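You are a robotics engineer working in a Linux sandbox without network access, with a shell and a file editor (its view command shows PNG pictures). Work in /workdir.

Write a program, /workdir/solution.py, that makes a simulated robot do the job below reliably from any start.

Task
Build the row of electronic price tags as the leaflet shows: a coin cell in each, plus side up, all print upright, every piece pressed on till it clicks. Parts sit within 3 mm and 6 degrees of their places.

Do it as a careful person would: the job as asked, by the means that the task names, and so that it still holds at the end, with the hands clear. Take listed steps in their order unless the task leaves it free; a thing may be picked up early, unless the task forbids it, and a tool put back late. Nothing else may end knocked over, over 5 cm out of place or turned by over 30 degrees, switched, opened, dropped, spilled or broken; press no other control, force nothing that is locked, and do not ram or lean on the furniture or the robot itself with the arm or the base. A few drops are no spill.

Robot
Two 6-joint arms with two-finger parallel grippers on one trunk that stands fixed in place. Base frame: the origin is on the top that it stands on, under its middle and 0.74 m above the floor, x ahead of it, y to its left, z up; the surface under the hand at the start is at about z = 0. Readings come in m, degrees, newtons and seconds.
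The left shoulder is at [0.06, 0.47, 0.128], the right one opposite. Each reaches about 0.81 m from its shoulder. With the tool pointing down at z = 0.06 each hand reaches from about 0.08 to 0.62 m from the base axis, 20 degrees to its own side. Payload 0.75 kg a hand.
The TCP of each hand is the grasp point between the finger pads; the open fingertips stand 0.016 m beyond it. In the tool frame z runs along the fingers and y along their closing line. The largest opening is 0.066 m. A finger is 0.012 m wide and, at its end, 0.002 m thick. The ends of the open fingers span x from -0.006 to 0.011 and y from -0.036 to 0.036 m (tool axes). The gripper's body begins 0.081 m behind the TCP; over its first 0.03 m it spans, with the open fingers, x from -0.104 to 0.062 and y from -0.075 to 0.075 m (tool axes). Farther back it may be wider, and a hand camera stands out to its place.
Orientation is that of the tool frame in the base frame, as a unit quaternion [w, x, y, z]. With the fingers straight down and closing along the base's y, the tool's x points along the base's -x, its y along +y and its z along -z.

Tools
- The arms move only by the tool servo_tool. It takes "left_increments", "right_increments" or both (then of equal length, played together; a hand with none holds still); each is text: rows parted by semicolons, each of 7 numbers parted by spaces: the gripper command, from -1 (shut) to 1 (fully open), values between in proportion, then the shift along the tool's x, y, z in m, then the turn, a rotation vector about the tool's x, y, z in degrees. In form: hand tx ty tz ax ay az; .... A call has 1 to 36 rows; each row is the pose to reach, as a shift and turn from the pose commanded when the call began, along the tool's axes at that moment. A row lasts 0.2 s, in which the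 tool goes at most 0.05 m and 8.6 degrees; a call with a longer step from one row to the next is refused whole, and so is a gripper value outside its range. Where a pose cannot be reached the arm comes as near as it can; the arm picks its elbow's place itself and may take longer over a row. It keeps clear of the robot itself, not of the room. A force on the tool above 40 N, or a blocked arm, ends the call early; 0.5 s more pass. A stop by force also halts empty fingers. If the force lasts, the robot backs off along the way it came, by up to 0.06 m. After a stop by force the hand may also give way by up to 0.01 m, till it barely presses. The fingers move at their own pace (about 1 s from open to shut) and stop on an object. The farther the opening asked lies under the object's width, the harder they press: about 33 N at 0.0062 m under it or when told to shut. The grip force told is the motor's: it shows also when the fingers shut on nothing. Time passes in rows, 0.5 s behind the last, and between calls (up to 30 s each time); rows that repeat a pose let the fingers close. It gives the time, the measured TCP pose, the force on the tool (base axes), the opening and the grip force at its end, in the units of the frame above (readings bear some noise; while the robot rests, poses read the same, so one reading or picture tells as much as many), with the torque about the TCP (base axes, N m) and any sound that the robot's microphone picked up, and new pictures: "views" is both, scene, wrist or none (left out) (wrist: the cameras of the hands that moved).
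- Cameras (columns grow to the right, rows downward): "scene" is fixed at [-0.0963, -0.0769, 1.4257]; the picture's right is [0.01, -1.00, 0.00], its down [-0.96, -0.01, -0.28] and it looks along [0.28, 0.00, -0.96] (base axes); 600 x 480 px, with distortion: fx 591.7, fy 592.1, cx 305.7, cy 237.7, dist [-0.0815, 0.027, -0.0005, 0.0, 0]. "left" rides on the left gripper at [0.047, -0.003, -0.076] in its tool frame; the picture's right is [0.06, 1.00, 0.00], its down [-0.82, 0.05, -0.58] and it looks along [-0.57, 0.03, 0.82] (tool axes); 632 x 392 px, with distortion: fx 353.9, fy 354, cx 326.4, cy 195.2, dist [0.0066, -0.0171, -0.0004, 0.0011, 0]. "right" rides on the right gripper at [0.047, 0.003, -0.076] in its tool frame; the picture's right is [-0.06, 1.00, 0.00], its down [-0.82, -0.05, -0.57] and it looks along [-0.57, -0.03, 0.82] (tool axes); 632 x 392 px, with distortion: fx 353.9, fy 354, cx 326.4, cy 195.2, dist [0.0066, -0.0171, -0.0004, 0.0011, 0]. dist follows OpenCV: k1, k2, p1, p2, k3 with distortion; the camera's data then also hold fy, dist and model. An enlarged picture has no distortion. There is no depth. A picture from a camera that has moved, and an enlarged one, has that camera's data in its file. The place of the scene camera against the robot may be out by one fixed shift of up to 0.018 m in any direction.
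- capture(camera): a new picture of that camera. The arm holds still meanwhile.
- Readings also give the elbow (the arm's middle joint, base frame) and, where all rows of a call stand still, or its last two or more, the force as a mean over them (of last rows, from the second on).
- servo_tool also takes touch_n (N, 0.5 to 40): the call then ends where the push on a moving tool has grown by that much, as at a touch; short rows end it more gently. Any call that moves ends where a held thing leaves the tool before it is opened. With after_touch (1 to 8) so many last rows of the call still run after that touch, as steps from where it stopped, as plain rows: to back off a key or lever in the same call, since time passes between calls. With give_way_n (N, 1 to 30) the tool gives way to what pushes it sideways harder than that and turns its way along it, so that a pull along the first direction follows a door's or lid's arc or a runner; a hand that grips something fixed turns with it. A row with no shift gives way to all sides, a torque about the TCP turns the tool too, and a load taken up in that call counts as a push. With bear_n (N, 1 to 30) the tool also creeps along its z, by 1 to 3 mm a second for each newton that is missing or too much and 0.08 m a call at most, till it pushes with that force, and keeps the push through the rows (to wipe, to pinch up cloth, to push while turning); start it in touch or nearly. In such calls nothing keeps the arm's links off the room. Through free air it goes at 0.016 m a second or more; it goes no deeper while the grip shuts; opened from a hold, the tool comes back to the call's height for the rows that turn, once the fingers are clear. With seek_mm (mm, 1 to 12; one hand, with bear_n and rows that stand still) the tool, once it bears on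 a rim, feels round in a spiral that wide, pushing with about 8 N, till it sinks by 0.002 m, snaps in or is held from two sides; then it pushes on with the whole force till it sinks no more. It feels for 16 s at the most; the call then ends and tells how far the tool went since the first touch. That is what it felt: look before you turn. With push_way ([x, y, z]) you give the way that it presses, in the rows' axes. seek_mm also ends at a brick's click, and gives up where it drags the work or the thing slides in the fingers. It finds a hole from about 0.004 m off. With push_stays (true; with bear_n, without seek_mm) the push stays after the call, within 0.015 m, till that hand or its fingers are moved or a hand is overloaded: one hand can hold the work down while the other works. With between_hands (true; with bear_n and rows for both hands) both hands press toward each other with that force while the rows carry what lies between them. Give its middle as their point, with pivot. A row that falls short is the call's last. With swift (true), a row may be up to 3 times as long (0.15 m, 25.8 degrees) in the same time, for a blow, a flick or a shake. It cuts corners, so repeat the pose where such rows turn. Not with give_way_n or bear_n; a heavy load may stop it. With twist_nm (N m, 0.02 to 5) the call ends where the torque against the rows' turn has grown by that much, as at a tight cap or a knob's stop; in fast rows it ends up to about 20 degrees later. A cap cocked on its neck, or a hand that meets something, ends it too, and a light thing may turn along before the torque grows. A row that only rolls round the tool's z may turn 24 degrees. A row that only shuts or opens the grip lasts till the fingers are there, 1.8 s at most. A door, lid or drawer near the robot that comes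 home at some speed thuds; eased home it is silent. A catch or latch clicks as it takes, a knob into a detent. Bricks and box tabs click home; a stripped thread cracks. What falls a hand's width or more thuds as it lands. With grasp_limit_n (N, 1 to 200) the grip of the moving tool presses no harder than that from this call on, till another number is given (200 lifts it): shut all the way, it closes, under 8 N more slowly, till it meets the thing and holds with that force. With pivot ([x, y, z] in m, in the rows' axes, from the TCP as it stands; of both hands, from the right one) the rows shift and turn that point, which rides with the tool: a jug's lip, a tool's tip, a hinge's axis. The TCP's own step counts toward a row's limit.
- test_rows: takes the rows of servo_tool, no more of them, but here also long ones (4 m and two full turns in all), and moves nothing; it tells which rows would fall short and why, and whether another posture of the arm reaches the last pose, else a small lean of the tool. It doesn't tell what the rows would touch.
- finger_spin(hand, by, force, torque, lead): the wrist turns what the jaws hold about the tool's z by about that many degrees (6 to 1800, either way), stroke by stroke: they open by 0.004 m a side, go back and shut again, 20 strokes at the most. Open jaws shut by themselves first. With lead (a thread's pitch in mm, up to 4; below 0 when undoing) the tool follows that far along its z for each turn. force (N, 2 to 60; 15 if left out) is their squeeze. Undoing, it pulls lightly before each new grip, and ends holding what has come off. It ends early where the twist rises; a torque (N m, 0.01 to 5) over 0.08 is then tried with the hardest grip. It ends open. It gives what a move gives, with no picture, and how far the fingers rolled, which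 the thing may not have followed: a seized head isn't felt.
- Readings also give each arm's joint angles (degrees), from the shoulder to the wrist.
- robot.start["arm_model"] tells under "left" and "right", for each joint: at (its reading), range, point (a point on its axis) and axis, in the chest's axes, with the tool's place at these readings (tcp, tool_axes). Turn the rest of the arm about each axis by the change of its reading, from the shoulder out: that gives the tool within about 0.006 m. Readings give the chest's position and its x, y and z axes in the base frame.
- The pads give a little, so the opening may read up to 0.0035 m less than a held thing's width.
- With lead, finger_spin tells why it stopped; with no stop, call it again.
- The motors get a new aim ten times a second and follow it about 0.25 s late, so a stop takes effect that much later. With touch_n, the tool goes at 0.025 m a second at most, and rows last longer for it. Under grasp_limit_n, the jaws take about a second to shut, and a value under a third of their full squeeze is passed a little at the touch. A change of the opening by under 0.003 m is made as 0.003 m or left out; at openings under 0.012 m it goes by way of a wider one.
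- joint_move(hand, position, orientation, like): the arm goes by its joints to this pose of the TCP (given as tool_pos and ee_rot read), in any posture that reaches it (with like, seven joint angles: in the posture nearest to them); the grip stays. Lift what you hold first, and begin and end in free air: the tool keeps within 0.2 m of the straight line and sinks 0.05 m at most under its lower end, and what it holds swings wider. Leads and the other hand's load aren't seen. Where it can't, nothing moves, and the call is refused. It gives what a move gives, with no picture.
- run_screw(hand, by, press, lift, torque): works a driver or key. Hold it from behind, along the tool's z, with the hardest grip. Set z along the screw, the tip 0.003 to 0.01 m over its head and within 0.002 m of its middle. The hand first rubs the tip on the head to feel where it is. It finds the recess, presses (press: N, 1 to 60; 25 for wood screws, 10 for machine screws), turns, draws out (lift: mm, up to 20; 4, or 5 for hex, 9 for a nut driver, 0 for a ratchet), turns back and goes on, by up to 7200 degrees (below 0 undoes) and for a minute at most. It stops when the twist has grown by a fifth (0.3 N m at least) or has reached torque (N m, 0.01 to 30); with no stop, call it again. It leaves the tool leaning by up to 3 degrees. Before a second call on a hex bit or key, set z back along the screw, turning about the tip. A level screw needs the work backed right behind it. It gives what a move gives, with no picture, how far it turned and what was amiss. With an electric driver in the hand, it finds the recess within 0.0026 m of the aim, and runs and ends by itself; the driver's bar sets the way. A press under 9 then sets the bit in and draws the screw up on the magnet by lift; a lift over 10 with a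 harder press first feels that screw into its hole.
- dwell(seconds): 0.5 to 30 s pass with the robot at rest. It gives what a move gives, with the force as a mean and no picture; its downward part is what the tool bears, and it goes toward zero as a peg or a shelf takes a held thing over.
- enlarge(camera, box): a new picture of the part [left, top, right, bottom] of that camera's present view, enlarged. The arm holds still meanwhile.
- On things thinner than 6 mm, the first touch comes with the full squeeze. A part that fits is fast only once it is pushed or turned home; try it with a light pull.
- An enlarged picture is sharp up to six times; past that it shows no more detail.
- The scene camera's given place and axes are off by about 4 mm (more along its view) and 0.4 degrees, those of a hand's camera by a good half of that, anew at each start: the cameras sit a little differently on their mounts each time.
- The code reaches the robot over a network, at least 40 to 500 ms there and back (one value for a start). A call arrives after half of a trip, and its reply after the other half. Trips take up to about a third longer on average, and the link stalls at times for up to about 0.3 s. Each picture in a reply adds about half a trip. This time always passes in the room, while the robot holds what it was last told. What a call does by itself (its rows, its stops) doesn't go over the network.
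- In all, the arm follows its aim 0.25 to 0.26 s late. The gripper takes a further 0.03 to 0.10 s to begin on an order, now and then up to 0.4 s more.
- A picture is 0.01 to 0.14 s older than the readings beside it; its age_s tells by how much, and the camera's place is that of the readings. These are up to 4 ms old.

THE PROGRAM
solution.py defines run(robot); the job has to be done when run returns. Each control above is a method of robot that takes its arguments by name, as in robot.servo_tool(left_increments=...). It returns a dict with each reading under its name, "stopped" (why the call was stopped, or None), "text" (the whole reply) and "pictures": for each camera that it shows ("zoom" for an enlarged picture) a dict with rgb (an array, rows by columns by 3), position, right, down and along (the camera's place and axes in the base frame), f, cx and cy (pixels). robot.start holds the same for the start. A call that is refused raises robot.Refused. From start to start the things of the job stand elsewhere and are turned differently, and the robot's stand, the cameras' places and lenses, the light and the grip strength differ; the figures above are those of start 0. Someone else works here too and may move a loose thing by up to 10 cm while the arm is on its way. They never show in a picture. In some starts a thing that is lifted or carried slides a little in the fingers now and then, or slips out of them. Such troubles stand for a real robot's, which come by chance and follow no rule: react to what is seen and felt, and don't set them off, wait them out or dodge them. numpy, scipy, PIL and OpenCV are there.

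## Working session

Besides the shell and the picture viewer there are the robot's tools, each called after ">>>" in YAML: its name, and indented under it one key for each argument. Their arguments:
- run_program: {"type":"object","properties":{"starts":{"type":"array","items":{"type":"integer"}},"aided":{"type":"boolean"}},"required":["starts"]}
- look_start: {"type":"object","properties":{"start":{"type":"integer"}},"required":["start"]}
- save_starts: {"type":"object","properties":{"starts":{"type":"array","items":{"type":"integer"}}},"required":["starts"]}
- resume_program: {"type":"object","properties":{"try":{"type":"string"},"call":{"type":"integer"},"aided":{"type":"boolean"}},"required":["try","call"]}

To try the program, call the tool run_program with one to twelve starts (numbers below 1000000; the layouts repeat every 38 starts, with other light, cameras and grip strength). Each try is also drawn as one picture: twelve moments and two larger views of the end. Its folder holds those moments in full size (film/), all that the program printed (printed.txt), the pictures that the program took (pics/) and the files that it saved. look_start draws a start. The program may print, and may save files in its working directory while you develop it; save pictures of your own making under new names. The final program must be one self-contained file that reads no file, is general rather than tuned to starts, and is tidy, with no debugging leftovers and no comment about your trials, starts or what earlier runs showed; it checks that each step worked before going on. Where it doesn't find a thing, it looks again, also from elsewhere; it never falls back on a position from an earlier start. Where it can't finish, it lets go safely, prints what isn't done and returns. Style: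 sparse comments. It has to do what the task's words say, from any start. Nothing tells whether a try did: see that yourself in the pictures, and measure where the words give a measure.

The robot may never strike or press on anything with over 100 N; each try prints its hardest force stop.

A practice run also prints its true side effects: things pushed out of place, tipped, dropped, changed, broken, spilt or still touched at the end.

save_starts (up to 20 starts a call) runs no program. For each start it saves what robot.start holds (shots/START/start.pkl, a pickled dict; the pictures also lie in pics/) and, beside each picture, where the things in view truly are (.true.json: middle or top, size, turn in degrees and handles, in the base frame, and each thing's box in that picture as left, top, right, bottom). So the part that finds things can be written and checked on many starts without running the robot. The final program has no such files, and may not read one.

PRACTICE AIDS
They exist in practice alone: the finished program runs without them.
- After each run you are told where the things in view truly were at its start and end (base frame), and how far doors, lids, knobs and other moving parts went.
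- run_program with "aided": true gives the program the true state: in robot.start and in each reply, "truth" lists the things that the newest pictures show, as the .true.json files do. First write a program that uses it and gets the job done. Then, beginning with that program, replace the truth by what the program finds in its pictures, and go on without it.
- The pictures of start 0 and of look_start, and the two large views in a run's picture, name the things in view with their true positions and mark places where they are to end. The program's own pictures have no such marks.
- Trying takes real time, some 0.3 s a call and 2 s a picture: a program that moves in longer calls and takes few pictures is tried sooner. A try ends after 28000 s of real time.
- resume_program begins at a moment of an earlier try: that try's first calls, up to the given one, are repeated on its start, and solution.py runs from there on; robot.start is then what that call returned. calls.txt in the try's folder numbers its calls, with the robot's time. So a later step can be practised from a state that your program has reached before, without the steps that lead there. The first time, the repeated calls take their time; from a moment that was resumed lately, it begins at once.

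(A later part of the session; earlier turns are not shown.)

```bash
cd /workdir; cat src/a_base.py src/b_models.py src/c_fit.py
```

```text
"""Builds the row of electronic price tags with two arms and their hand cameras."""
from itertools import product

import cv2
import numpy as np
from scipy import linalg, ndimage, special
from scipy.spatial.transform import Rotation

MM = 0.001
DEG = np.pi / 180
EX, EY, EZ = np.eye(3)
RNG = np.random.default_rng(0)
norm = np.linalg.norm


# ---------------------------------------------------------------- poses

def rot(v):
    return Rotation.from_rotvec(v).as_matrix()


def rotvec(R):
    return Rotation.from_matrix(R[:3, :3]).as_rotvec()


def rz(a):
    c, s = np.cos(a), np.sin(a)
    return np.array([[c, -s, 0], [s, c, 0], [0, 0, 1]])


def ry(a):
    c, s = np.cos(a), np.sin(a)
    return np.array([[c, 0, s], [0, 1, 0], [-s, 0, c]])


def pose(p=(0, 0, 0), R=None):
    T = np.eye(4)
    T[:3, 3] = p
    if R is not None:
        T[:3, :3] = R
    return T


def flat(x, y, z=0.0, yaw=0.0):
    return pose((x, y, z), rz(yaw))


def inv(T):
    return pose(-T[:3, :3].T @ T[:3, 3], T[:3, :3].T)


def apply(T, P):
    return np.asarray(P) @ T[:3, :3].T + T[:3, 3]


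def twist(x):
    return pose(x[:3], rot(x[3:]))


def offset(A, B):
    """Shift and turn from A to B in A's axes."""
    D = inv(A) @ B
    return np.r_[D[:3, 3], rotvec(D)]


def adjoint(T):
    """Maps a small motion in T's own axes to one in the outer axes."""
    A = np.zeros((6, 6))
    A[:3, :3] = A[3:, 3:] = T[:3, :3]
    A[:3, 3:] = np.cross(T[:3, 3], T[:3, :3].T).T
    return A


def raised(T, dz):
    return pose(EZ * dz) @ T


def yaw_of(T):
    return np.arctan2(T[1, 0], T[0, 0])


def tilt_of(T):
    return np.arccos(np.clip(T[2, 2], -1, 1))


HALF_TURN = flat(0, 0, 0, np.pi)


def first(items):
    return items[0]


def wrap(a):
    return (a + np.pi) % (2 * np.pi) - np.pi


def spread(xy, z, tilt, yaw):
    """Covariance of a pose from deviations in mm and degrees."""
    return np.diag([xy * MM, xy * MM, z * MM, tilt * DEG, tilt * DEG, yaw * DEG]) ** 2


def grid(xs, ys, z=0.0):
    return np.stack(np.meshgrid(xs, ys, z, indexing="ij"), -1)[:, :, 0]


# ---------------------------------------------------------------- shapes of the parts
# Part frame: origin under the middle, x to the row's right, y to the print's top. Sizes in mm.

COLOUR = {k: np.array(v, float) for k, v in dict(
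    wood=(180, 130, 82), mat=(60, 60, 57), stand=(88, 86, 82), paper=(215, 203, 185),
    rib=(140, 150, 182), floor=(118, 127, 156), white=(200, 192, 172), tray=(172, 164, 148),
    ring=(50, 48, 48), board=(38, 108, 52), chip=(38, 34, 32), gold=(215, 175, 75),
    screen=(185, 183, 163), header=(58, 56, 54), plus=(88, 86, 82), pink=(210, 70, 128),
    yellow=(220, 184, 48), orange=(215, 108, 42), green=(52, 135, 66), red=(180, 42, 36),
    black=(52, 51, 50), post=(34, 33, 32), star=(215, 150, 50), steel=(-1, -0.95, -0.87)).items()}
SHINES = (55, 190)  # steel mirrors the room: its colour is a negative share of either of these
SIDE_SHADE = 0.62


def box(x0, x1, y0, y1, z0, z1, colour):
    return np.array([x0, y0, z0]) * MM, np.array([x1, y1, z1]) * MM, None, colour


def tube(x, inner, outer, z0, z1, colour):
    return box(x - outer, x + outer, -outer, outer, z0, z1, colour)[:2] + (inner * MM, colour)


def frame(hx, hy, wall, z0, z1, colour):
    return [box(-hx, hx, hy - wall, hy, z0, z1, colour), box(-hx, hx, -hy, wall - hy, z0, z1, colour),
            box(-hx, wall - hx, -hy, hy, z0, z1, colour), box(hx - wall, hx, -hy, hy, z0, z1, colour)]


class Shape:
    """Upright boxes and tubes, with points along their edges; blurs only add colour."""

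    def __init__(self, solids, blurs=()):
        edges = [e for s in solids for e in self.edges_of(*s[:3])]
        self.sharp, self.blurs = solids, blurs
        self.solids = solids = [*solids, *blurs]
        self.lo = np.array([s[0] for s in solids])
        self.hi = np.array([s[1] for s in solids])
        self.colours = np.array([COLOUR[s[3]] for s in solids])
        self.size = self.hi.max(0) - self.lo.min(0)
        self.corners = np.array([(-1, -1, 0), (1, -1, 0), (1, 1, 0), (-1, 1, 0)]) * self.size / 2
        self.points = np.vstack([e[0] for e in edges])
        self.tangents = np.vstack([e[1] for e in edges])

    def with_part(self, kind, at):
        """This shape with a part fixed on it, less what the part hides. A cell has play, so it is a blur."""
        part = SHAPES[kind]
        sharp, blurs = ([s for s in own if (np.abs(np.array(s[:2]) - at)[:, :2] > part.size[:2] / 2 - MM).any()]
                        + [(lo + at, hi + at, *rest) for lo, hi, *rest in added]
                        for own, added in zip((self.sharp, self.blurs), ((), part.sharp[:1]) if kind == "cell" else (part.sharp, part.blurs)))
        return Shape(sharp, blurs)

    @staticmethod
    def edges_of(lo, hi, inner):
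        levels = (lo[2], hi[2]) if hi[2] - lo[2] > 1.2 * MM else (hi[2],)
        if inner is not None:
            a = np.arange(48) * np.pi / 24
            c, s, mid = np.cos(a), np.sin(a), (lo + hi) / 2
            for r in filter(None, (inner, (hi[0] - lo[0]) / 2)):
                for z in levels:
                    yield np.c_[mid[0] + r * c, mid[1] + r * s, z + 0 * a], np.c_[-s, c, 0 * a]
            return
        for k in range(3):
            n = int((hi[k] - lo[k]) / (1.7 * MM))
            if n < (4 if k == 2 else 2):
                continue
            along = np.linspace(lo[k], hi[k], n + 2)[1:-1]
            ends = [(lo[0], hi[0]), (lo[1], hi[1]), levels]
            ends[k] = (0,)
            for corner in [(x, y, z) for x in ends[0] for y in ends[1] for z in ends[2]]:
                t = np.eye(3)[k]
                yield corner + along[:, None] * t, np.tile(t, (n, 1))

    def cast(self, origin, rays):
        """Distance and colour of each ray's first hit; inf where it misses."""
        rays = np.where(np.abs(rays) < 1e-9, 1e-9, rays)
        best, colour = np.full(len(rays), np.inf), np.zeros((len(rays), 3))
        recip = 1 / rays.T
        for (lo, hi, inner, _), tint in zip(self.solids, self.colours):
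            a, b = (lo - origin)[:, None] * recip, (hi - origin)[:, None] * recip
            near, far = np.minimum(a, b), np.maximum(a, b)
            enter, leave = near.max(0), far.min(0)
            if inner is not None:
                o, d2 = (origin - (lo + hi) / 2)[:2], (rays[:, :2] ** 2).sum(1)
                mid = -(rays[:, :2] @ o) / d2
                miss2 = o @ o - mid ** 2 * d2
                half, hole = (np.sqrt(np.maximum(r * r - miss2, 0) / d2) for r in ((hi[0] - lo[0]) / 2, inner))
                enter, leave = np.maximum(near[2], mid - half), np.minimum(far[2], mid + half)
                enter = np.where(np.abs(enter - mid) < hole, mid + hole, enter)
            hit = (enter < leave) & (enter > 0) & (enter < best)
            best[hit] = enter[hit]
            colour[hit] = tint * np.where(enter[hit] > near[2][hit], SIDE_SHADE, 1.0)[:, None]
        return best, colour


RAIL_FLOOR, CELL_SEAT, FRONT_SEAT, RING_X, STAND_PLATE, STAND_TOP = 4.0, 3.0, 9.0, -12.0, 5.0, 13.5
TAG_X, STOP_X, CELL_X = (-135.0, -57.0, 57.0, 135.0), (-185.0, 185.0), (-75.0, -25.0, 25.0, 75.0)
RIB_X = [side * x for x in (18, 96, 174, 196) for side in (-1, 1)]
FRONTS = ("orange", "green", "red", "black")
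SHAPES = {
    "rail": Shape([box(-198.6, 198.6, -22.1, 22.1, 0, 3.65, "floor"),
                   box(-198.6, 198.6, 20.2, 22.5, 3.65, 6.3, "rib"), box(-198.6, 198.6, -22.5, -20.2, 3.65, 6.3, "rib")]
                  + [box(x - 2.1, x + 2.1, -20.2, 20.2, 3.65, 6, "rib") for x in RIB_X]),
    "back": Shape(frame(36, 19, 2, 0, 10.75, "white")
                  + [box(-34, 34, -17, 17, 0, 2, "tray"), tube(RING_X, 12.9, 15.05, 2, 5.6, "ring"),
                     tube(RING_X, 0, 12.91, 2, 3, "white"), box(-19, -5, -2.45, 2.45, 2.5, 3.1, "gold"),
                     box(5.35, 33.45, -15.1, 15.1, 2, 3.8, "board"), box(13.6, 24.15, -5.35, 4.9, 3.8, 3.9, "chip")]),
    "cell": Shape([tube(0, 0, 12.07, 0.4, 4.8, "steel"),
                   box(-4.8, 4.8, 1.8, 4.5, 4.8, 5, "plus"), box(-1.35, 1.35, -1.7, 8, 4.8, 5, "plus")]),
    "stand": Shape([box(-100, 100, -20, 20, 0, STAND_PLATE, "stand")] + [tube(x, 0, 8.5, STAND_PLATE, STAND_TOP, "post") for x in CELL_X]),
    "flag": Shape([box(-14.8, 14.8, -18.8, 18.8, 0.4, 15.5, "pink"), box(-14.1, 14.1, 15.3, 17.8, 15.5, 15.6, "white")],
                  [tube(0, 0, 10.5, 15.5, 15.6, "star")]),
    "stop": Shape([box(-7.55, 7.55, -18.55, 18.55, 0.4, 15.3, "yellow")]),
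    **{colour: Shape([box(-35.95, 35.95, -18.85, 18.85, 2, 8.5, colour), box(-33.2, 33.2, -16.2, 16.2, 0, 2, colour),
                      box(-30.1, 30.1, -14.6, 5.75, 8.2, 8.6, "screen"), box(-30.1, 30.1, 5.75, 14.55, 8.2, 8.6, "header")])
       for colour in FRONTS},
}


def family(kind):
    return FRONTS if kind in FRONTS else (kind,)


def from_above(shape, P):
    """Heights and colours of the shape over these points; the height is -inf beside it."""
    far, colour = shape.cast(EZ * 100, P - EZ * 100)
    return 100 - 100 * far, np.maximum(colour, -SHINES[1] * colour)


# ---------------------------------------------------------------- fitting shapes to a picture

TIP = np.array([0.003, 0, 0.016])
# One finger's outline in the tool frame, y counted from its pad.
FINGER = np.array([[-13, 0, -52], [-1.9, 0, 16], [8.3, 0, 16], [8.5, 2, 16], [13.7, 24.7, -19.5],
                   [17, 26, -19.5], [17, 90, -19.5], [-13, 90, -52]]) * MM


def finger_outlines(gap):
    return [(FINGER + EY * gap / 2) * (1, side, 1) for side in (1, -1)]


class View:
    """A hand camera's picture. Poses in it are in the tool frame."""

    def __init__(self, picture, mount, gap):
        self.rgb = picture["rgb"].astype(np.float32)
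        self.f = np.array([picture["f"], picture.get("fy", picture["f"])])
        self.centre = np.array([picture["cx"], picture["cy"]])
        self.dist = np.array(picture.get("dist", np.zeros(5)), float)
        self.gap = gap
        self.sharp = cv2.GaussianBlur(self.rgb, (0, 0), 0.7)
        self.soft = cv2.GaussianBlur(self.rgb, (0, 0), 2.5)
        self.set_mount(mount)

    def set_mount(self, mount):
        self.mount, self.to_camera = mount, inv(mount)
        hidden = np.zeros(self.rgb.shape[:2], np.uint8)
        for outline in finger_outlines(self.gap):
            Q = apply(self.to_camera, outline)
            cv2.fillPoly(hidden, [np.int32(Q[:, :2] / Q[:, 2:] * self.f + self.centre)], 1)
        hidden[[0, -1]] = hidden[:, [0, -1]] = 1
        self.clear = cv2.distanceTransform(1 - hidden, cv2.DIST_L2, 3)

    def project(self, P):
        Q = apply(self.to_camera, P)
        z = np.maximum(Q[..., 2], 1e-3)
        x, y = np.clip(Q[..., 0] / z, -1.5, 1.5), np.clip(Q[..., 1] / z, -1.5, 1.5)
        k1, k2, p1, p2, k3 = self.dist
        r2 = x * x + y * y
        k = 1 + r2 * (k1 + r2 * (k2 + r2 * k3))
        return np.stack([x * k + 2 * p1 * x * y + p2 * (r2 + 2 * x * x),
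                         y * k + p1 * (r2 + 2 * y * y) + 2 * p2 * x * y], -1) * self.f + self.centre

    @staticmethod
    def read(image, uv):
        return cv2.remap(image, uv.astype(np.float32), None, cv2.INTER_LINEAR)

    def sees(self, uv, margin=4):
        u = np.clip(uv[..., 0], 0, self.clear.shape[1] - 1).astype(int)
        v = np.clip(uv[..., 1], 0, self.clear.shape[0] - 1).astype(int)
        return self.clear[v, u] > margin


def contrast(a, b):
    return 2 * (a - b) / (a + b + 16)


def visible_edges(view, shape, T, others=()):
    """Edge points that show, with the colour steps expected across them over wood and over the mat."""
    P, t = apply(T, shape.points), shape.tangents @ T[:3, :3].T
    eye = view.mount[:3, 3]
    far = norm(P - eye, axis=1)
    ray = (P - eye) / far[:, None]
    across = np.cross(ray, t)
    length = norm(across, axis=1)
    index = np.flatnonzero(view.sees(view.project(P)) & (far < 0.55) & (length > 0.3) & (RNG.random(len(P)) < length * 0.16 / far + 0.15))
    P, far, ray, across = P[index], far[index], ray[index], across[index] / length[index, None]
    rays = np.vstack([ray + across * px / view.f[0] for px in (0.05, -0.05, 1.5, -1.5)])
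    depth, colour = shape.cast(apply(inv(T), eye), rays @ T[:3, :3])
    depth, colour = depth.reshape(4, -1), colour.reshape(4, -1, 3)
    keep = (np.abs(depth[:2].min(0) - far) < 0.5 * MM) & (np.abs(colour[0] - colour[1]).sum(1) > 0.5)
    P, index, across, ray, far = P[keep], index[keep], across[keep], ray[keep], far[keep]
    depth, colour, keep = depth[2:, keep], colour[2:, keep], np.ones(len(P), bool)
    rays = np.vstack([ray + across * px / view.f[0] for px in (1.5, -1.5, 4, -4)])
    for other, To in others:
        hit, tint = other.cast(apply(inv(To), eye), rays @ To[:3, :3])
        hit, tint = hit.reshape(4, -1), tint.reshape(4, -1, 3)
        keep &= hit[2:].min(0) > far - 2.5 * MM
        colour, depth = np.where((hit[:2] < depth)[..., None], tint[:2], colour), np.minimum(depth, hit[:2])
    steps = []
    for ground in ("wood", "mat"):
        for shine in SHINES if (colour < 0).any() else SHINES[:1]:
            sides = np.where(np.isinf(depth)[..., None], COLOUR[ground] * 0.85, np.maximum(colour, -shine * colour))
            steps.append(contrast(sides[0], sides[1]))
    steps = np.stack(steps, 1)
    keep &= norm(steps, axis=2).max(1) > 0.15
    return shape.points[index[keep]], shape.tangents[index[keep]], across[keep] @ T[:3, :3], steps[keep]


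class Edges:
    """How well the picture shows each expected edge, at offsets along the edge's normal."""

    def __init__(self, view, T, points, tangents, across, steps, reach):
        P, R = apply(T, points), T[:3, :3]
        self.uv = uv = view.project(P)
        moves = np.stack([view.project(P + R[:, k] * 1e-5) - uv for k in range(3)], -1) / 1e-5
        along = np.einsum("nik,nk->ni", moves, tangents)
        along /= norm(along, axis=1)[:, None]
        normal = np.c_[-along[:, 1], along[:, 0]]
        pull = np.einsum("ni,nik->nk", normal, moves)
        sign = np.sign((pull * across).sum(1))[:, None]
        self.normal, pull = normal * sign, pull * sign
        self.J = np.c_[pull, np.cross(points, pull)]
        self.reach = reach
        grid = uv[:, None] + np.arange(-reach - 1, reach + 2)[:, None] * self.normal[:, None]
        line = sum(view.read(view.sharp, grid + k * along[:, None]) for k in (-2, 0, 2)) / 3
        slope = line[:, 2:] - line[:, :-2]
        level = view.read(view.soft, grid[:, 1:-1]) + 8
        size = norm(steps, axis=2) + 1e-6
        way = steps / size[..., None]
        step = slope / level
        match = np.einsum("nkc,ngc->nkg", step, way)
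        stray = np.sqrt(np.maximum((step ** 2).sum(2)[..., None] - match ** 2, 0))
        score = np.clip(match - 0.6 * stray, 0, None) / (0.18 * size[:, None] + 0.03)
        ground = score.argmax(2)[..., None]
        self.score = np.tanh(score.max(2)) * view.sees(grid[:, 1:-1], 3)
        self.raw = np.take_along_axis(np.einsum("nkc,ngc->nkg", slope, way), ground, 2)[..., 0]

    def peaks(self):
        a, b, c = self.raw[:, :-2], self.raw[:, 1:-1], self.raw[:, 2:]
        is_peak = (b > a) & (b >= c)
        place = np.arange(1 - self.reach, self.reach) + 0.5 * (c - a) / np.where(is_peak, 2 * b - a - c, np.inf)
        return place, self.score[:, 1:-1] * is_peak

    def search(self, root):
        """The best small motion by ever narrower random draws; root is the prior's square root."""
        A, rows = self.J @ root, np.arange(len(self.J))
        drawn, width = np.zeros((1, 6)), np.eye(6) * 1.2
        for count, blur in ((1500, 0.16), (700, 0.1), (500, 0.06), (400, 0.04), (300, 0.02)):
            table = ndimage.maximum_filter1d(self.score, 1 + 2 * int(blur * self.reach), axis=1)
            table = ndimage.gaussian_filter1d(table, 0.7 + blur * self.reach / 2, axis=1)
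            table[:, [0, -1]] = 0
            x = np.vstack([drawn, drawn[RNG.integers(len(drawn), size=count)] + RNG.normal(size=(count, 6)) @ width])
            k = np.clip(np.rint(x @ A.T).astype(int) + self.reach, 0, 2 * self.reach)
            value = table[rows, k].mean(1) - 0.004 * (x ** 2).sum(1)
            drawn = x[np.argsort(-value)[:20]]
            width = np.linalg.cholesky(np.linalg.inv(A.T @ A / len(A) / (blur * self.reach / 2.5) ** 2 + 4 * np.eye(6))).T
        return root @ drawn[0]

    def refine(self, prior, mean):
        place, weight = self.peaks()
        x = np.zeros(6)
        for sigma in (2.2, 1.6, 1.2, 0.9, 0.8, 0.7):
            near = weight * np.exp(-0.5 * ((place - (self.J @ x)[:, None]) / sigma) ** 2)
            total = near.sum(1) + 1e-9
            w = total / (total + 0.15) / 2.0
            info, pull = self.J.T @ (self.J * w[:, None]), self.J.T @ (w * (near * place).sum(1) / total)
            x = np.linalg.solve(info + prior, pull + prior @ mean)
        self.found = (weight * (np.abs(place - (self.J @ x)[:, None]) < 1.5)).max(1) > 0.25
        return x, info, pull - info @ x


class Fit:
    """Pose of a shape in a view, near a guess of known covariance; wider adds to that about the middle of what shows."""

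    def __init__(self, view, shape, guess, cov, wider=np.zeros((6, 6)), others=()):
        self.T, self.quality, self.count = guess, 0.0, 0
        for stage in range(4):
            if stage < 3:
                seen = visible_edges(view, shape, self.T, others)
            if len(seen[0]) < 12:
                self.quality = 0.0
                return
            middle = adjoint(pose(seen[0].mean(0)))
            if stage == 0:
                cov = cov + middle @ wider @ middle.T
                root, few = np.linalg.cholesky(cov), [a[::1 + len(a) // 400] for a in seen]
                reach = 2.5 * norm(Edges(view, self.T, *few, 2).J @ root, axis=1).mean()
                x = Edges(view, self.T, *few, int(np.clip(reach, 8, 70))).search(root)
            else:
                self.edges = Edges(view, self.T, *seen, 7)
                x, info, pull = self.edges.refine(np.linalg.inv(cov), offset(self.T, guess))
                crosswise = self.edges.found[np.abs(seen[1][:, 1]) > 0.7]
                self.quality = min(self.edges.found.mean(), 0.15 + (crosswise.sum() + 3) / (len(crosswise) + 3))
                self.count = len(seen[0])
            self.T = self.T @ twist(x)
        cov = np.linalg.inv(info + np.linalg.inv(spread(50, 50, 50, 50)))
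        ray, extent = seen[0].mean(0) - apply(inv(self.T), view.mount[:3, 3]), np.ptp(seen[0], axis=0).max()
        # The errors along one long edge don't average out.
        self.rest, self.noise = cov @ pull, cov * np.clip(extent / 0.05, 1, 4) + middle @ spread(0.15, 0.15, 0, 0.15) @ middle.T
        self.depth_noise = middle @ spread(0, 0, 0.4, 0) @ middle.T
        self.depth_noise[:3, :3] += np.outer(ray, ray) * (norm(ray) / view.f[0] / min(shape.size.max(), 0.07)) ** 2


def top_of(view, kind, G):
    """The colours seen at points all over a part's top, its own colours there, and which of them show."""
    shape = SHAPES[kind]
    P = grid(*(np.linspace(-0.47, 0.47, n) * size for n, size in zip((30, 30), shape.size))).reshape(-1, 3)
    height, colours = from_above(shape, P)
    uv = view.project(apply(G, P + np.maximum(height, 0)[:, None] * EZ))
    return view.read(view.sharp, uv[None])[0], colours, view.sees(uv) & (height > 0)


def likeness(view, kind, G):
    seen, own, shown = top_of(view, kind, G)
    return np.corrcoef(seen[shown].ravel(), own[shown].ravel())[0, 1] if shown.mean() > 0.3 else 0.0


def edge_match(view, kind, G):
    seen = visible_edges(view, SHAPES[kind], G)
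    return Edges(view, G, *seen, 2).score.max(1).mean() if len(seen[0]) > 12 else np.nan


def uprightness(view, kind, G):
    """Above 0 if the part lies as G says, below 0 if half a turn round. Glare belies colours more than edges."""
    seen, own, shown = top_of(view, kind, G)
    both = shown & shown[::-1]
    seen, own = (seen - seen[::-1])[both], (own - own[::-1])[both]
    by_edges = np.nan_to_num(edge_match(view, kind, G) - edge_match(view, kind, G @ HALF_TURN))
    return 3 * by_edges + 0.3 * np.sum(seen * own) / (norm(seen) * norm(own) + 3e4)


def hue_errors(view, G):
    """How ill each front's colour, with any glare, explains the frame seen round a screen."""
    seen, own, shown = top_of(view, FRONTS[0], G)
    rim, screen = (seen[shown & (own == COLOUR[name]).all(1)] for name in (FRONTS[0], "screen"))
    if min(len(rim), len(screen)) < 25:
        return 0.0
    ratio = (np.median(rim, axis=0) + 1) / (np.percentile(screen, 75, axis=0) + 1)
    glare = np.geomspace(25, 900, 24)[:, None] - 40
    errors = [ratio - (COLOUR[name] + glare) / (COLOUR["screen"] + glare) for name in FRONTS]
    return np.min(np.std(errors, axis=2) + 0.15 * np.abs(np.mean(errors, axis=2)), axis=1)


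def roundness(view, G):
    """How well a cell's outline shows round the origin of G."""
    uv = view.project(apply(G, np.array([np.outer(np.arange(10.8, 13.5, 0.4) * MM, rz(a)[:, 0]) for a in np.arange(48) * np.pi / 24])))
    shade = np.log(view.read(view.sharp, uv).mean(2) + 8)
    return np.sum(np.tanh(4 * np.abs(shade[:, 2:] - shade[:, :-2]).max(1)) * view.sees(uv).all(1))


def cell_shift(view, G):
    """How far a cell whose plus sign shows in a tag lies from the holder at G, or None."""
    bar, half, aside, top, step = 1.35 * MM, 4.8 * MM, 3.15 * MM, 4.8 * MM, 0.25 * MM
    P, square = grid(np.arange(-96, 161) * step, np.arange(-96, 97) * step, top), grid(*[np.arange(-24, 25) * step] * 2)
    uv, centres, best = view.project(apply(G, P)), P[24:-24, 24:-24].reshape(-1, 3), (0.0,)
    shown = cv2.blur(np.float32(view.sees(uv)), (41, 41))[24:-24, 24:-24] > 0.9
    shade = np.log(view.read(view.sharp, uv).mean(2) + 8)
    shade -= cv2.GaussianBlur(shade, (0, 0), 6)
    for yaw in np.arange(-45, 45) * DEG if shown.any() else ():
        Q = np.sort(np.abs(square @ rz(yaw))[..., :2])
        cross = np.float32(special.expit(np.maximum(Q[..., 0] - bar, Q[..., 1] - half) / (0.2 * MM)))
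        score = shown * cv2.matchTemplate(shade, cross - cv2.GaussianBlur(cross, (0, 0), 6), cv2.TM_CCOEFF_NORMED)
        best = max(best, (score.max(), yaw, *centres[score.argmax(), :2]))
    trace("   plus", round(best[0], 2))
    if best[0] < 0.58:
        return None
    # The sign lies off the cell's middle, toward any one of its four arms.
    middles = [best[2:] - rz(yaw)[:2, 1] * aside for yaw in best[1] + np.arange(4) * np.pi / 2]
    return max(middles, key=lambda at: roundness(view, G @ flat(*at, top)))
```

```bash
cd /workdir; cat src/g_find.py src/h_eyes.py
```

```text
# ---------------------------------------------------------------- finding things on the table

WOOD_WEIGHT = 280


def plan_view(view, tool, height):
    """The picture laid on the map, and how near (0 to 1) each cell is seen."""
    fine = [(axis[:, None] + np.array([-0.25, 0.25]) * MAP_STEP).ravel() for axis in (MAP_X, MAP_Y)]
    Q = apply(inv(tool), grid(*fine, height))
    uv, local = view.project(Q), apply(view.to_camera, Q)
    near = np.clip(1 - norm(local, axis=2) / 0.62, 0, 1) * view.sees(uv) * (local[..., 2] > 0.03)
    image = cv2.resize(view.read(view.sharp, uv), (len(MAP_Y), len(MAP_X)), interpolation=cv2.INTER_AREA)
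    return image, np.minimum.reduce([near[i::2, j::2] for i in (0, 1) for j in (0, 1)])


def grounds(image, seen):
    """Where the plan view shows wood, and where the mat's dark grey or the rail's blue."""
    logs = np.log(image + 8)
    tint = logs[..., :2] - logs[..., 1:]
    woody = seen & (norm(tint - (0.33, 0.45), axis=2) < 0.24)
    typical = np.median(tint[woody], axis=0) if woody.any() else np.array([0.33, 0.45])
    along, across = tint @ typical / (typical @ typical), tint @ (typical[::-1] * (1, -1)) / norm(typical)
    level = np.median(logs[woody, 0]) if woody.any() else 5.0
    grey = (norm(tint, axis=2) < 0.3) & (logs[..., 0] < level - 0.3)
    return seen & (abs(along - 1) < 0.42) & (abs(across) < 0.08), seen & (grey | (along < -0.1) & (abs(across) < 0.2))


def templates(group):
    """Top views of a group of (shape, pose) on wood and on the mat."""
    counts = 2 * np.rint(group[0][0].size[:2] / 2 / MAP_STEP + 1.5).astype(int) + 1
    P = grid(*((np.arange(3 * n) - (3 * n - 1) / 2) * MAP_STEP / 3 for n in counts))
    for ground in ("wood", "mat"):
        image = np.tile(np.r_[COLOUR[ground], WOOD_WEIGHT * (ground == "wood")], (P[..., 0].size, 1))
        for shape, T in group:
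            height, colour = from_above(shape, apply(inv(T), P.reshape(-1, 3)))
            image[height > -1] = np.pad(colour[height > -1], ((0, 0), (0, 1)))
        yield cv2.GaussianBlur(np.float32(image.reshape(counts[0], 3, counts[1], 3, 4).mean((1, 3))), (0, 0), 1)


def matches(image, wood, seen, groups, yaws, least):
    """(score, name, pose) where a template fits the plan view, the best first."""
    if seen.sum() < 100:
        return []
    cells = np.argwhere(seen)
    patterns = {name: list(templates(group)) for name, group in groups.items()}
    image = np.dstack([image, WOOD_WEIGHT * wood])
    image = cv2.GaussianBlur(np.where(seen[..., None], image, np.median(image[seen], axis=0)), (0, 0), 0.7)
    image = np.dstack([image, seen]).astype(np.float32)
    found = []
    for yaw in yaws:
        R = rz(yaw)[:2, :2]
        turned = cells @ R
        lo = turned.min(0) - 3
        size = np.int32(turned.max(0) + 4 - lo)
        picture = cv2.warpAffine(image, np.c_[R[::-1, ::-1], (R @ lo)[::-1]], tuple(size[::-1]), flags=cv2.WARP_INVERSE_MAP | 1)
        colours = np.ascontiguousarray(picture[..., :4])
        for name, group in patterns.items():
            h, w = group[0].shape[:2]
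            if h > size[0] or w > size[1]:
                continue
            whole = cv2.blur(picture[..., 4], (w, h))[h // 2:size[0] - h // 2, w // 2:size[1] - w // 2] > 0.8
            for flip in (1,) if name in ("stop", "cell", "stand") else (1, -1):
                score = np.max([cv2.matchTemplate(colours, p[::flip, ::flip].copy(), cv2.TM_CCOEFF_NORMED) for p in group], 0) * whole
                for i, j in np.argwhere((score > least) & (score == cv2.dilate(score, np.ones((9, 9))))):
                    x, y = R @ (lo + (i + h // 2, j + w // 2)) * MAP_STEP + (MAP_X[0], MAP_Y[0])
                    found.append((score[i, j], name, flat(x, y, 0, yaw + np.pi * (flip < 0))))
    return sorted(found, key=first, reverse=True)


def outline(shape, margin):
    corners = shape.corners + np.sign(shape.corners) * margin
    return np.vstack(np.linspace(corners, np.roll(corners, 1, 0), 6, endpoint=False))


def among(kind, T, parts):
    """Whether one of these (kind, pose) is a like part that lies alike."""
    reach, parallel = (0.011, -1) if kind == "cell" else (0.018, 0.9)
    return any(other in family(kind) and norm((T - U)[:2, 3]) < reach and abs(T[:, 0] @ U[:, 0]) > parallel for other, U in parts)


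def detect(view, tool, kinds, seated, fallen):
    """(kind, fit) of loose parts in a view. Round the point fallen they may lie on other things, and tilted."""
    image, near = plan_view(view, tool, 0.01)
    seen = near > 0.1
    wood, dark = grounds(image, seen)
    ground = wood | dark | ~seen
    groups = {kind: [(SHAPES[kind], np.eye(4))] for kind in kinds}
    rims = {kind: (outline(SHAPES[kind], -0.3 * SHAPES[kind].size[:2].min()), outline(SHAPES[kind], 0.009)) for kind in kinds}
    found, tried, taken = [], [], []
    for score, kind, T in matches(image, wood, seen, groups, np.arange(12) * 15 * DEG, 0.55 if fallen is None else 0.4):
        at = T[:2, 3]
        anyhow = fallen is not None and norm(at - fallen[:2]) < 0.11
        inner, outer = (cells_of(apply(T, rim)) for rim in rims[kind])
        if wood[inner].mean() > 0.35 or not anyhow and (ground[inner].mean() > 0.8 or ground[outer].mean() < 0.75):
            continue
        if len(tried) > 30 or any(norm(at - p[:2]) < 0.028 for p in taken):
            continue
        if among(kind, T, tried):
            continue
        tried.append((kind, T))
        G = inv(tool) @ raised(T, 0.01 - 0.8 * SHAPES[kind].size[2])
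        ray = apply(inv(G), view.mount[:3, 3])
        cov = spread(2, 1, 12 if anyhow else 3, 20 if kind == "cell" else 6)
        cov[:3, :3] += np.outer(ray, ray) * ((0.012 if anyhow else 0.008) / norm(ray)) ** 2
        turns = [flat(0, 0, 0, a) for a in np.linspace(0, 2 * np.pi, {"stop": 1, "cell": 6}.get(kind, 2), endpoint=False)]
        fits = [Fit(view, SHAPES[kind], G @ turn, adjoint(turn).T @ cov @ adjoint(turn)) for turn in turns]
        alike, kind, fit = max(((likeness(view, k, fit.T), k, fit) for k in family(kind) for fit in fits), key=lambda c: c[0] + c[2].quality)
        trace("     try", kind, at.round(3), round(score, 2), round(fit.quality, 2), round(alike, 2), fit.count)
        if among(kind, tool @ fit.T, seated):
            continue
        if fit.quality > 0.8 and fit.count > 25 and alike > (0.75 if kind != "cell" else 0.3 if anyhow else 0.55) or kind == "back" and fit.quality > 0.6:
            fit.merit, fit.anyhow = alike + fit.quality, anyhow
            found.append((kind, fit))
            taken.append(apply(tool, fit.T[:3, 3]))
    return found


# ---------------------------------------------------------------- keeping track of the things

TRAVEL = 0.05
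PARTS = {"back": 4, "cell": 4, "flag": 1, "stop": 2, **{colour: 1 for colour in FRONTS}}
# Tool poses that show one arm's side of the table: bearing, reach, height, lean, roll.
SURVEY = np.array([(15, 0.34, 0.36, 30, -150), (45, 0.5, 0.36, 40, -150), (75, 0.42, 0.3, 15, -150), (60, 0.34, 0.3, 15, -150),
                   (35, 0.36, 0.3, 0, 0), (45, 0.34, 0.3, 15, 150), (15, 0.42, 0.36, 30, 150)])


def trace(*words):
    pass


class Scene:
    """Moves the arms about and looks."""

    def __init__(self, robot):
        self.robot, self.belief = robot, Belief()
        self.arms = [Arm(robot, hand, self.belief) for hand in ("left", "right")]
        self.room = Room([arm.link.shoulder for arm in self.arms])
        self.rail, self.stand = (Thing(self.belief, kind, np.eye(4), spread(1, 1, 1, 1)) for kind in ("rail", "stand"))
        self.things, self.lost, self.seated, self.active, self.surveys = [], [], [], None, 0

    def loose(self, kinds):
        return [thing for thing in self.things if thing.kind in kinds and thing.carrier is None]

    def forget(self, thing):
        self.things = [other for other in self.things if other is not thing]

    def travel(self, arm, T):
        low = TRAVEL + 0.02 - arm.pose[2, 3]
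        if low > 0.01:
            arm.straight(raised(arm.pose, low))
        arm.follow(self.room.route(arm, arm.link.inverse(raised(T, max(0, TRAVEL + 0.02 - T[2, 3])))))

    def rest(self, arm):
        self.travel(arm, pose(arm.link.shoulder * (1, 1, 0) + (0.22, 0, 0.25), ry(np.pi)))

    def use(self, arm):
        if self.active not in (None, arm):
            self.rest(self.active)
        self.active = arm
        if arm.astray:
            arm.sync(0.03 * (arm.pose[2, 3] < 0.12))

    def expected(self, arm, thing):
        G, H = thing.seen_from(arm)
        return G, H - adjoint(inv(G)) @ self.belief.rows((arm.index[12:], np.eye(6)))

    def news(self, arm, thing, fit):
        """What the fit tells the filter: slopes, residual and noise."""
        G, H = self.expected(arm, thing)
        # The fingers hide the ends of a short part, whose rounded edges then tell little of depth and tilt.
        doubt = 60 if thing is arm.held and thing.kind in ("flag", "stop") else 1
        return H, offset(G, fit.T) + fit.rest, fit.noise + doubt * fit.depth_noise

    def measure(self, arm, view, thing, least):
        """Fits the thing where it is expected, then farther round, and learns from it."""
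        G, H = self.expected(arm, thing)
        view.set_mount(arm.mount)
        to_tool, is_rail = inv(arm.pose), thing is self.rail
        others = [(other.shape, to_tool @ other.pose) for other in self.things if other is not thing and (
            other is arm.held or other.near(thing.pose[:3, 3], 0.06) or thing.near(other.pose[:3, 3], 0.04))]
        sure = 0.7 if is_rail else 0.8
        for wider, needed in (spread(0.7 + is_rail, 0.7, 0.7, 0.6), least), (spread(6, 1.5, 1.5, 3), sure):
            # Along the rail, like edges follow closely, and one is easily taken for the next.
            fit = max((Fit(view, thing.shape, G @ flat(x * MM, 0), 2 * self.belief.spread(H), wider, others)
                       for x in (0, -3.5, 3.5)[:1 + 2 * is_rail]), key=lambda fit: fit.quality)
            if fit.count < 30:
                trace("   lost", thing.kind, round(fit.quality, 2), fit.count)
                return False
            news = self.news(arm, thing, fit)
            surprise = self.belief.surprise(*news)
            trace("   see", thing.kind, round(fit.quality, 2), fit.count, news[1], round(surprise))
            if fit.quality > max(needed, min(0.55 + 0.01 * surprise, sure)) and (surprise < 25 or self.has_slid(arm, thing, news)):
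                self.belief.update(*news)
                if thing.carrier is None and thing.kind in PARTS:
                    thing.recognise(view, fit.T)
                    thing.settle()
                return True
        trace("   lost", thing.kind, round(fit.quality, 2), fit.count)
        return False

    def has_slid(self, arm, thing, news):
        """Allows for a slide in the fingers or on the table, if that explains the news."""
        before, miss = self.belief.P.copy(), news[1]
        slack = 3 * np.diag(miss ** 2) if thing is arm.held else spread(2 * norm(miss[:3]) / MM, 0, 0, 2 * miss[5] / DEG)
        self.belief.loosen(thing.index, slack + spread(1, 0.3, 0.3, 1))
        if self.belief.surprise(*news) < 20:
            return True
        self.belief.P = before
        return False

    def study(self, arm, view, things, reach, least):
        """Measures those things that are in view and this near; gives the ones found."""
        found = []
        for thing in things:
            P = apply(inv(arm.pose) @ thing.pose, thing.shape.points[::7])
            shown = view.sees(view.project(P)) & (norm(P - arm.mount[:3, 3], axis=1) < reach)
            if shown.mean() > (0.1 if thing is self.rail else 0.4) and self.measure(arm, view, thing, least):
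                found.append(thing)
        return found

    def look(self, arm, view=None):
        """Measures what the hand holds and what lies under it."""
        if arm.held:
            self.belief.loosen(arm.held.index, spread(0.3, 0.3, 0.5, 0.2))
            arm.held.centre()
        here = arm.pose[:3, 3]
        things = [thing for thing in self.things if thing.near(here, 0.065)]
        things.sort(key=lambda thing: (thing is not arm.held, thing is self.rail, norm(thing.pose[:3, 3] - here)))
        return self.study(arm, view or arm.view(), things, 0.25, 0.55)

    def lies_inside_row(self, kind, T):
        """Pieces of the fitted parts can look like a loose one, which would then reach into them."""
        P = apply(inv(self.rail.pose) @ T, grid(*(np.linspace(-0.4, 0.4, 30) * size for size in SHAPES[kind].size[:2])).reshape(-1, 3))
        return bool(self.seated) and (from_above(self.rail.shape, P * (1, 1, 0))[0] - P[:, 2]).max() > 0.0075

    def take_in(self, arm, view, kinds, fallen=None):
        """Notes the loose parts that a view from high up shows."""
        seated = [(kind, self.rail.pose @ pose(at)) for kind, at in self.seated]
        # An empty holder looks much like a cell.
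        seated += [("cell", T @ flat(RING_X * MM, 0)) for kind, T in seated if kind == "back"]
        for kind, fit in sorted(detect(view, arm.pose, kinds, seated, fallen), key=lambda found: -found[1].merit):
            T = arm.pose @ fit.T
            if self.lies_inside_row(kind, T):
                continue
            twins = [thing for thing in self.loose(family(kind)) if thing.near(T[:3, 3], 0.06)]
            for twin in twins:
                if twin.pose[:3, 0] @ T[:3, 0] < 0:
                    twin.turn_round()
            surprise, thing = min(((self.belief.surprise(*self.news(arm, twin, fit)), twin) for twin in twins), key=first, default=(np.inf, None))
            if surprise > 30:
                height, tilt = (7, 15) if fit.anyhow or kind == "cell" else (1, 5)
                thing = Thing(self.belief, kind, flat(*T[:2, 3], height * MM, yaw_of(T)), spread(100, height + 1.5, tilt, 30))
                if self.belief.surprise(*self.news(arm, thing, fit)) < 30:
                    self.things.append(thing)
            trace("   found", kind, T[:3, 3].round(3), round(fit.merit, 2), round(surprise, 1), thing in self.things)
            if thing in self.things:
                self.belief.update(*self.news(arm, thing, fit))
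                thing.merit += fit.merit - 1
                thing.recognise(view, fit.T)
            for twin in twins + [thing]:
                twin.settle()

    def weed(self):
        """Of loose parts that overlap, keeps the best attested."""
        kept = []
        for thing in sorted(self.loose(PARTS), key=lambda t: -t.merit):
            if any(other.near(thing.pose[:3, 3], 0.008) or thing.near(other.pose[:3, 3], 0.008) for other in kept):
                self.forget(thing)
            else:
                kept.append(thing)

    def survey(self, kinds):
        """Looks the whole table over, each time from other places."""
        shots = []
        for arm in self.arms[::-1 if self.active is self.arms[1] else 1]:
            self.use(arm)
            arm.grip = 1.0
            for row in SURVEY:
                bearing, reach, height, lean, roll = row + RNG.uniform(-1, 1, 5) * (10, 0.03, 0, 6, 12) * (self.surveys > 0)
                R = rz(-arm.side * bearing * DEG)
                T = pose(arm.link.shoulder * (1, 1, 0) + R @ (reach, 0, height), R @ ry(np.pi - lean * DEG) @ rz(-arm.side * roll * DEG))
                if self.surveys == 0 or self.room.ease(arm, T) > -1:
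                    self.travel(arm, T)
                    shots.append((arm, arm.reply, arm.view()))
                    self.take_in(arm, shots[-1][2], kinds)
        self.surveys += 1
        self.weed()
        self.map_out(shots)

    def map_out(self, shots):
        """Joins the views to a plan, which shows the rail, the stand and the free room."""
        present = [(arm, arm.reply) for arm in self.arms]
        best = np.zeros((len(MAP_X), len(MAP_Y)))
        image, wood = np.zeros((*best.shape, 3), np.float32), best > 0
        for arm, reply, view in shots:
            arm.note(reply)
            plan, near = plan_view(view, arm.pose, 0.006)
            nearer = near > best
            image[nearer], wood[nearer], best[nearer] = plan[nearer], grounds(plan, near > 0)[0][nearer], near[nearer]
        posts = [flat(x * MM, 0, STAND_TOP * MM) for x in CELL_X]
        all_mat = np.where(wood[..., None], COLOUR["mat"], image), np.zeros_like(wood)
        for thing, load, plan in (self.rail, [], all_mat), (self.stand, [(SHAPES["cell"], post) for post in posts], (image, wood)):
            group = {thing.kind: [(thing.shape, np.eye(4))] + load}
            for score, _, T in [] if thing in self.things else matches(*plan, best > 0, group, np.arange(0, np.pi, 3 * DEG), 0.4)[:1]:
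                trace("   located", thing.kind, T[:3, 3].round(3), round(score, 2))
                thing.reset(raised(T @ HALF_TURN if T[1, 0] > 0 else T, 0.0015), spread(8, 2, 1.5, 2))
                cells = [Thing(self.belief, "cell", post, spread(1, 0.3, 1, 4), thing) for post in posts if thing is self.stand]
                for cell in cells:
                    cell.hand_over(None, 0)
                    cell.merit = 1.0
                known, self.things, sightings = self.things, self.things + [thing] + cells, 0
                for arm, reply, view in shots:
                    arm.note(reply)
                    sightings += len(self.study(arm, view, [thing], 0.55, 0.7))
                if not sightings:
                    self.things = known
        for arm, reply in present:
            arm.note(reply)
        self.room.learn(wood, self.things)

    def lookouts(self, arm, point, distance):
        """Two easy tool poses, well apart in turn, from which the camera is aimed at the point."""
        poses = []
        for yaw in np.arange(12) * 30 * DEG:
            for lean in (0, 15, 30):
                T = pose(R=rz(yaw) @ ry(np.pi + lean * DEG))
                T[:3, 3] = point - apply(T @ arm.mount, EZ * distance)
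                poses.append((self.room.ease(arm, T) + 0.1 * RNG.random(), T))
        best = max(poses, key=first)
        other = max((entry for entry in poses if entry[1][:3, 1] @ best[1][:3, 1] < 0.6), key=first)
        return [T for ease, T in (best, other) if ease > -2]

    def lose(self, arm, thing):
        """Forgets a part that isn't where it was thought to be, and looks for it round there."""
        trace("LOSE", thing.kind, thing.pose[:3, 3].round(3))
        self.forget(thing)
        self.lost.append(thing)
        self.search(arm, family(thing.kind), thing.pose[:3, 3] * (1, 1, 0))

    def search(self, arm, kinds, point):
        known = len(self.loose(kinds))
        for T in self.lookouts(arm, point, 0.21) + self.lookouts(arm, point, 0.38):
            self.travel(arm, T)
            arm.set_gap(OPEN)
            self.take_in(arm, arm.view(), kinds, point)
            self.weed()
            if len(self.loose(kinds)) > known:
                break
```

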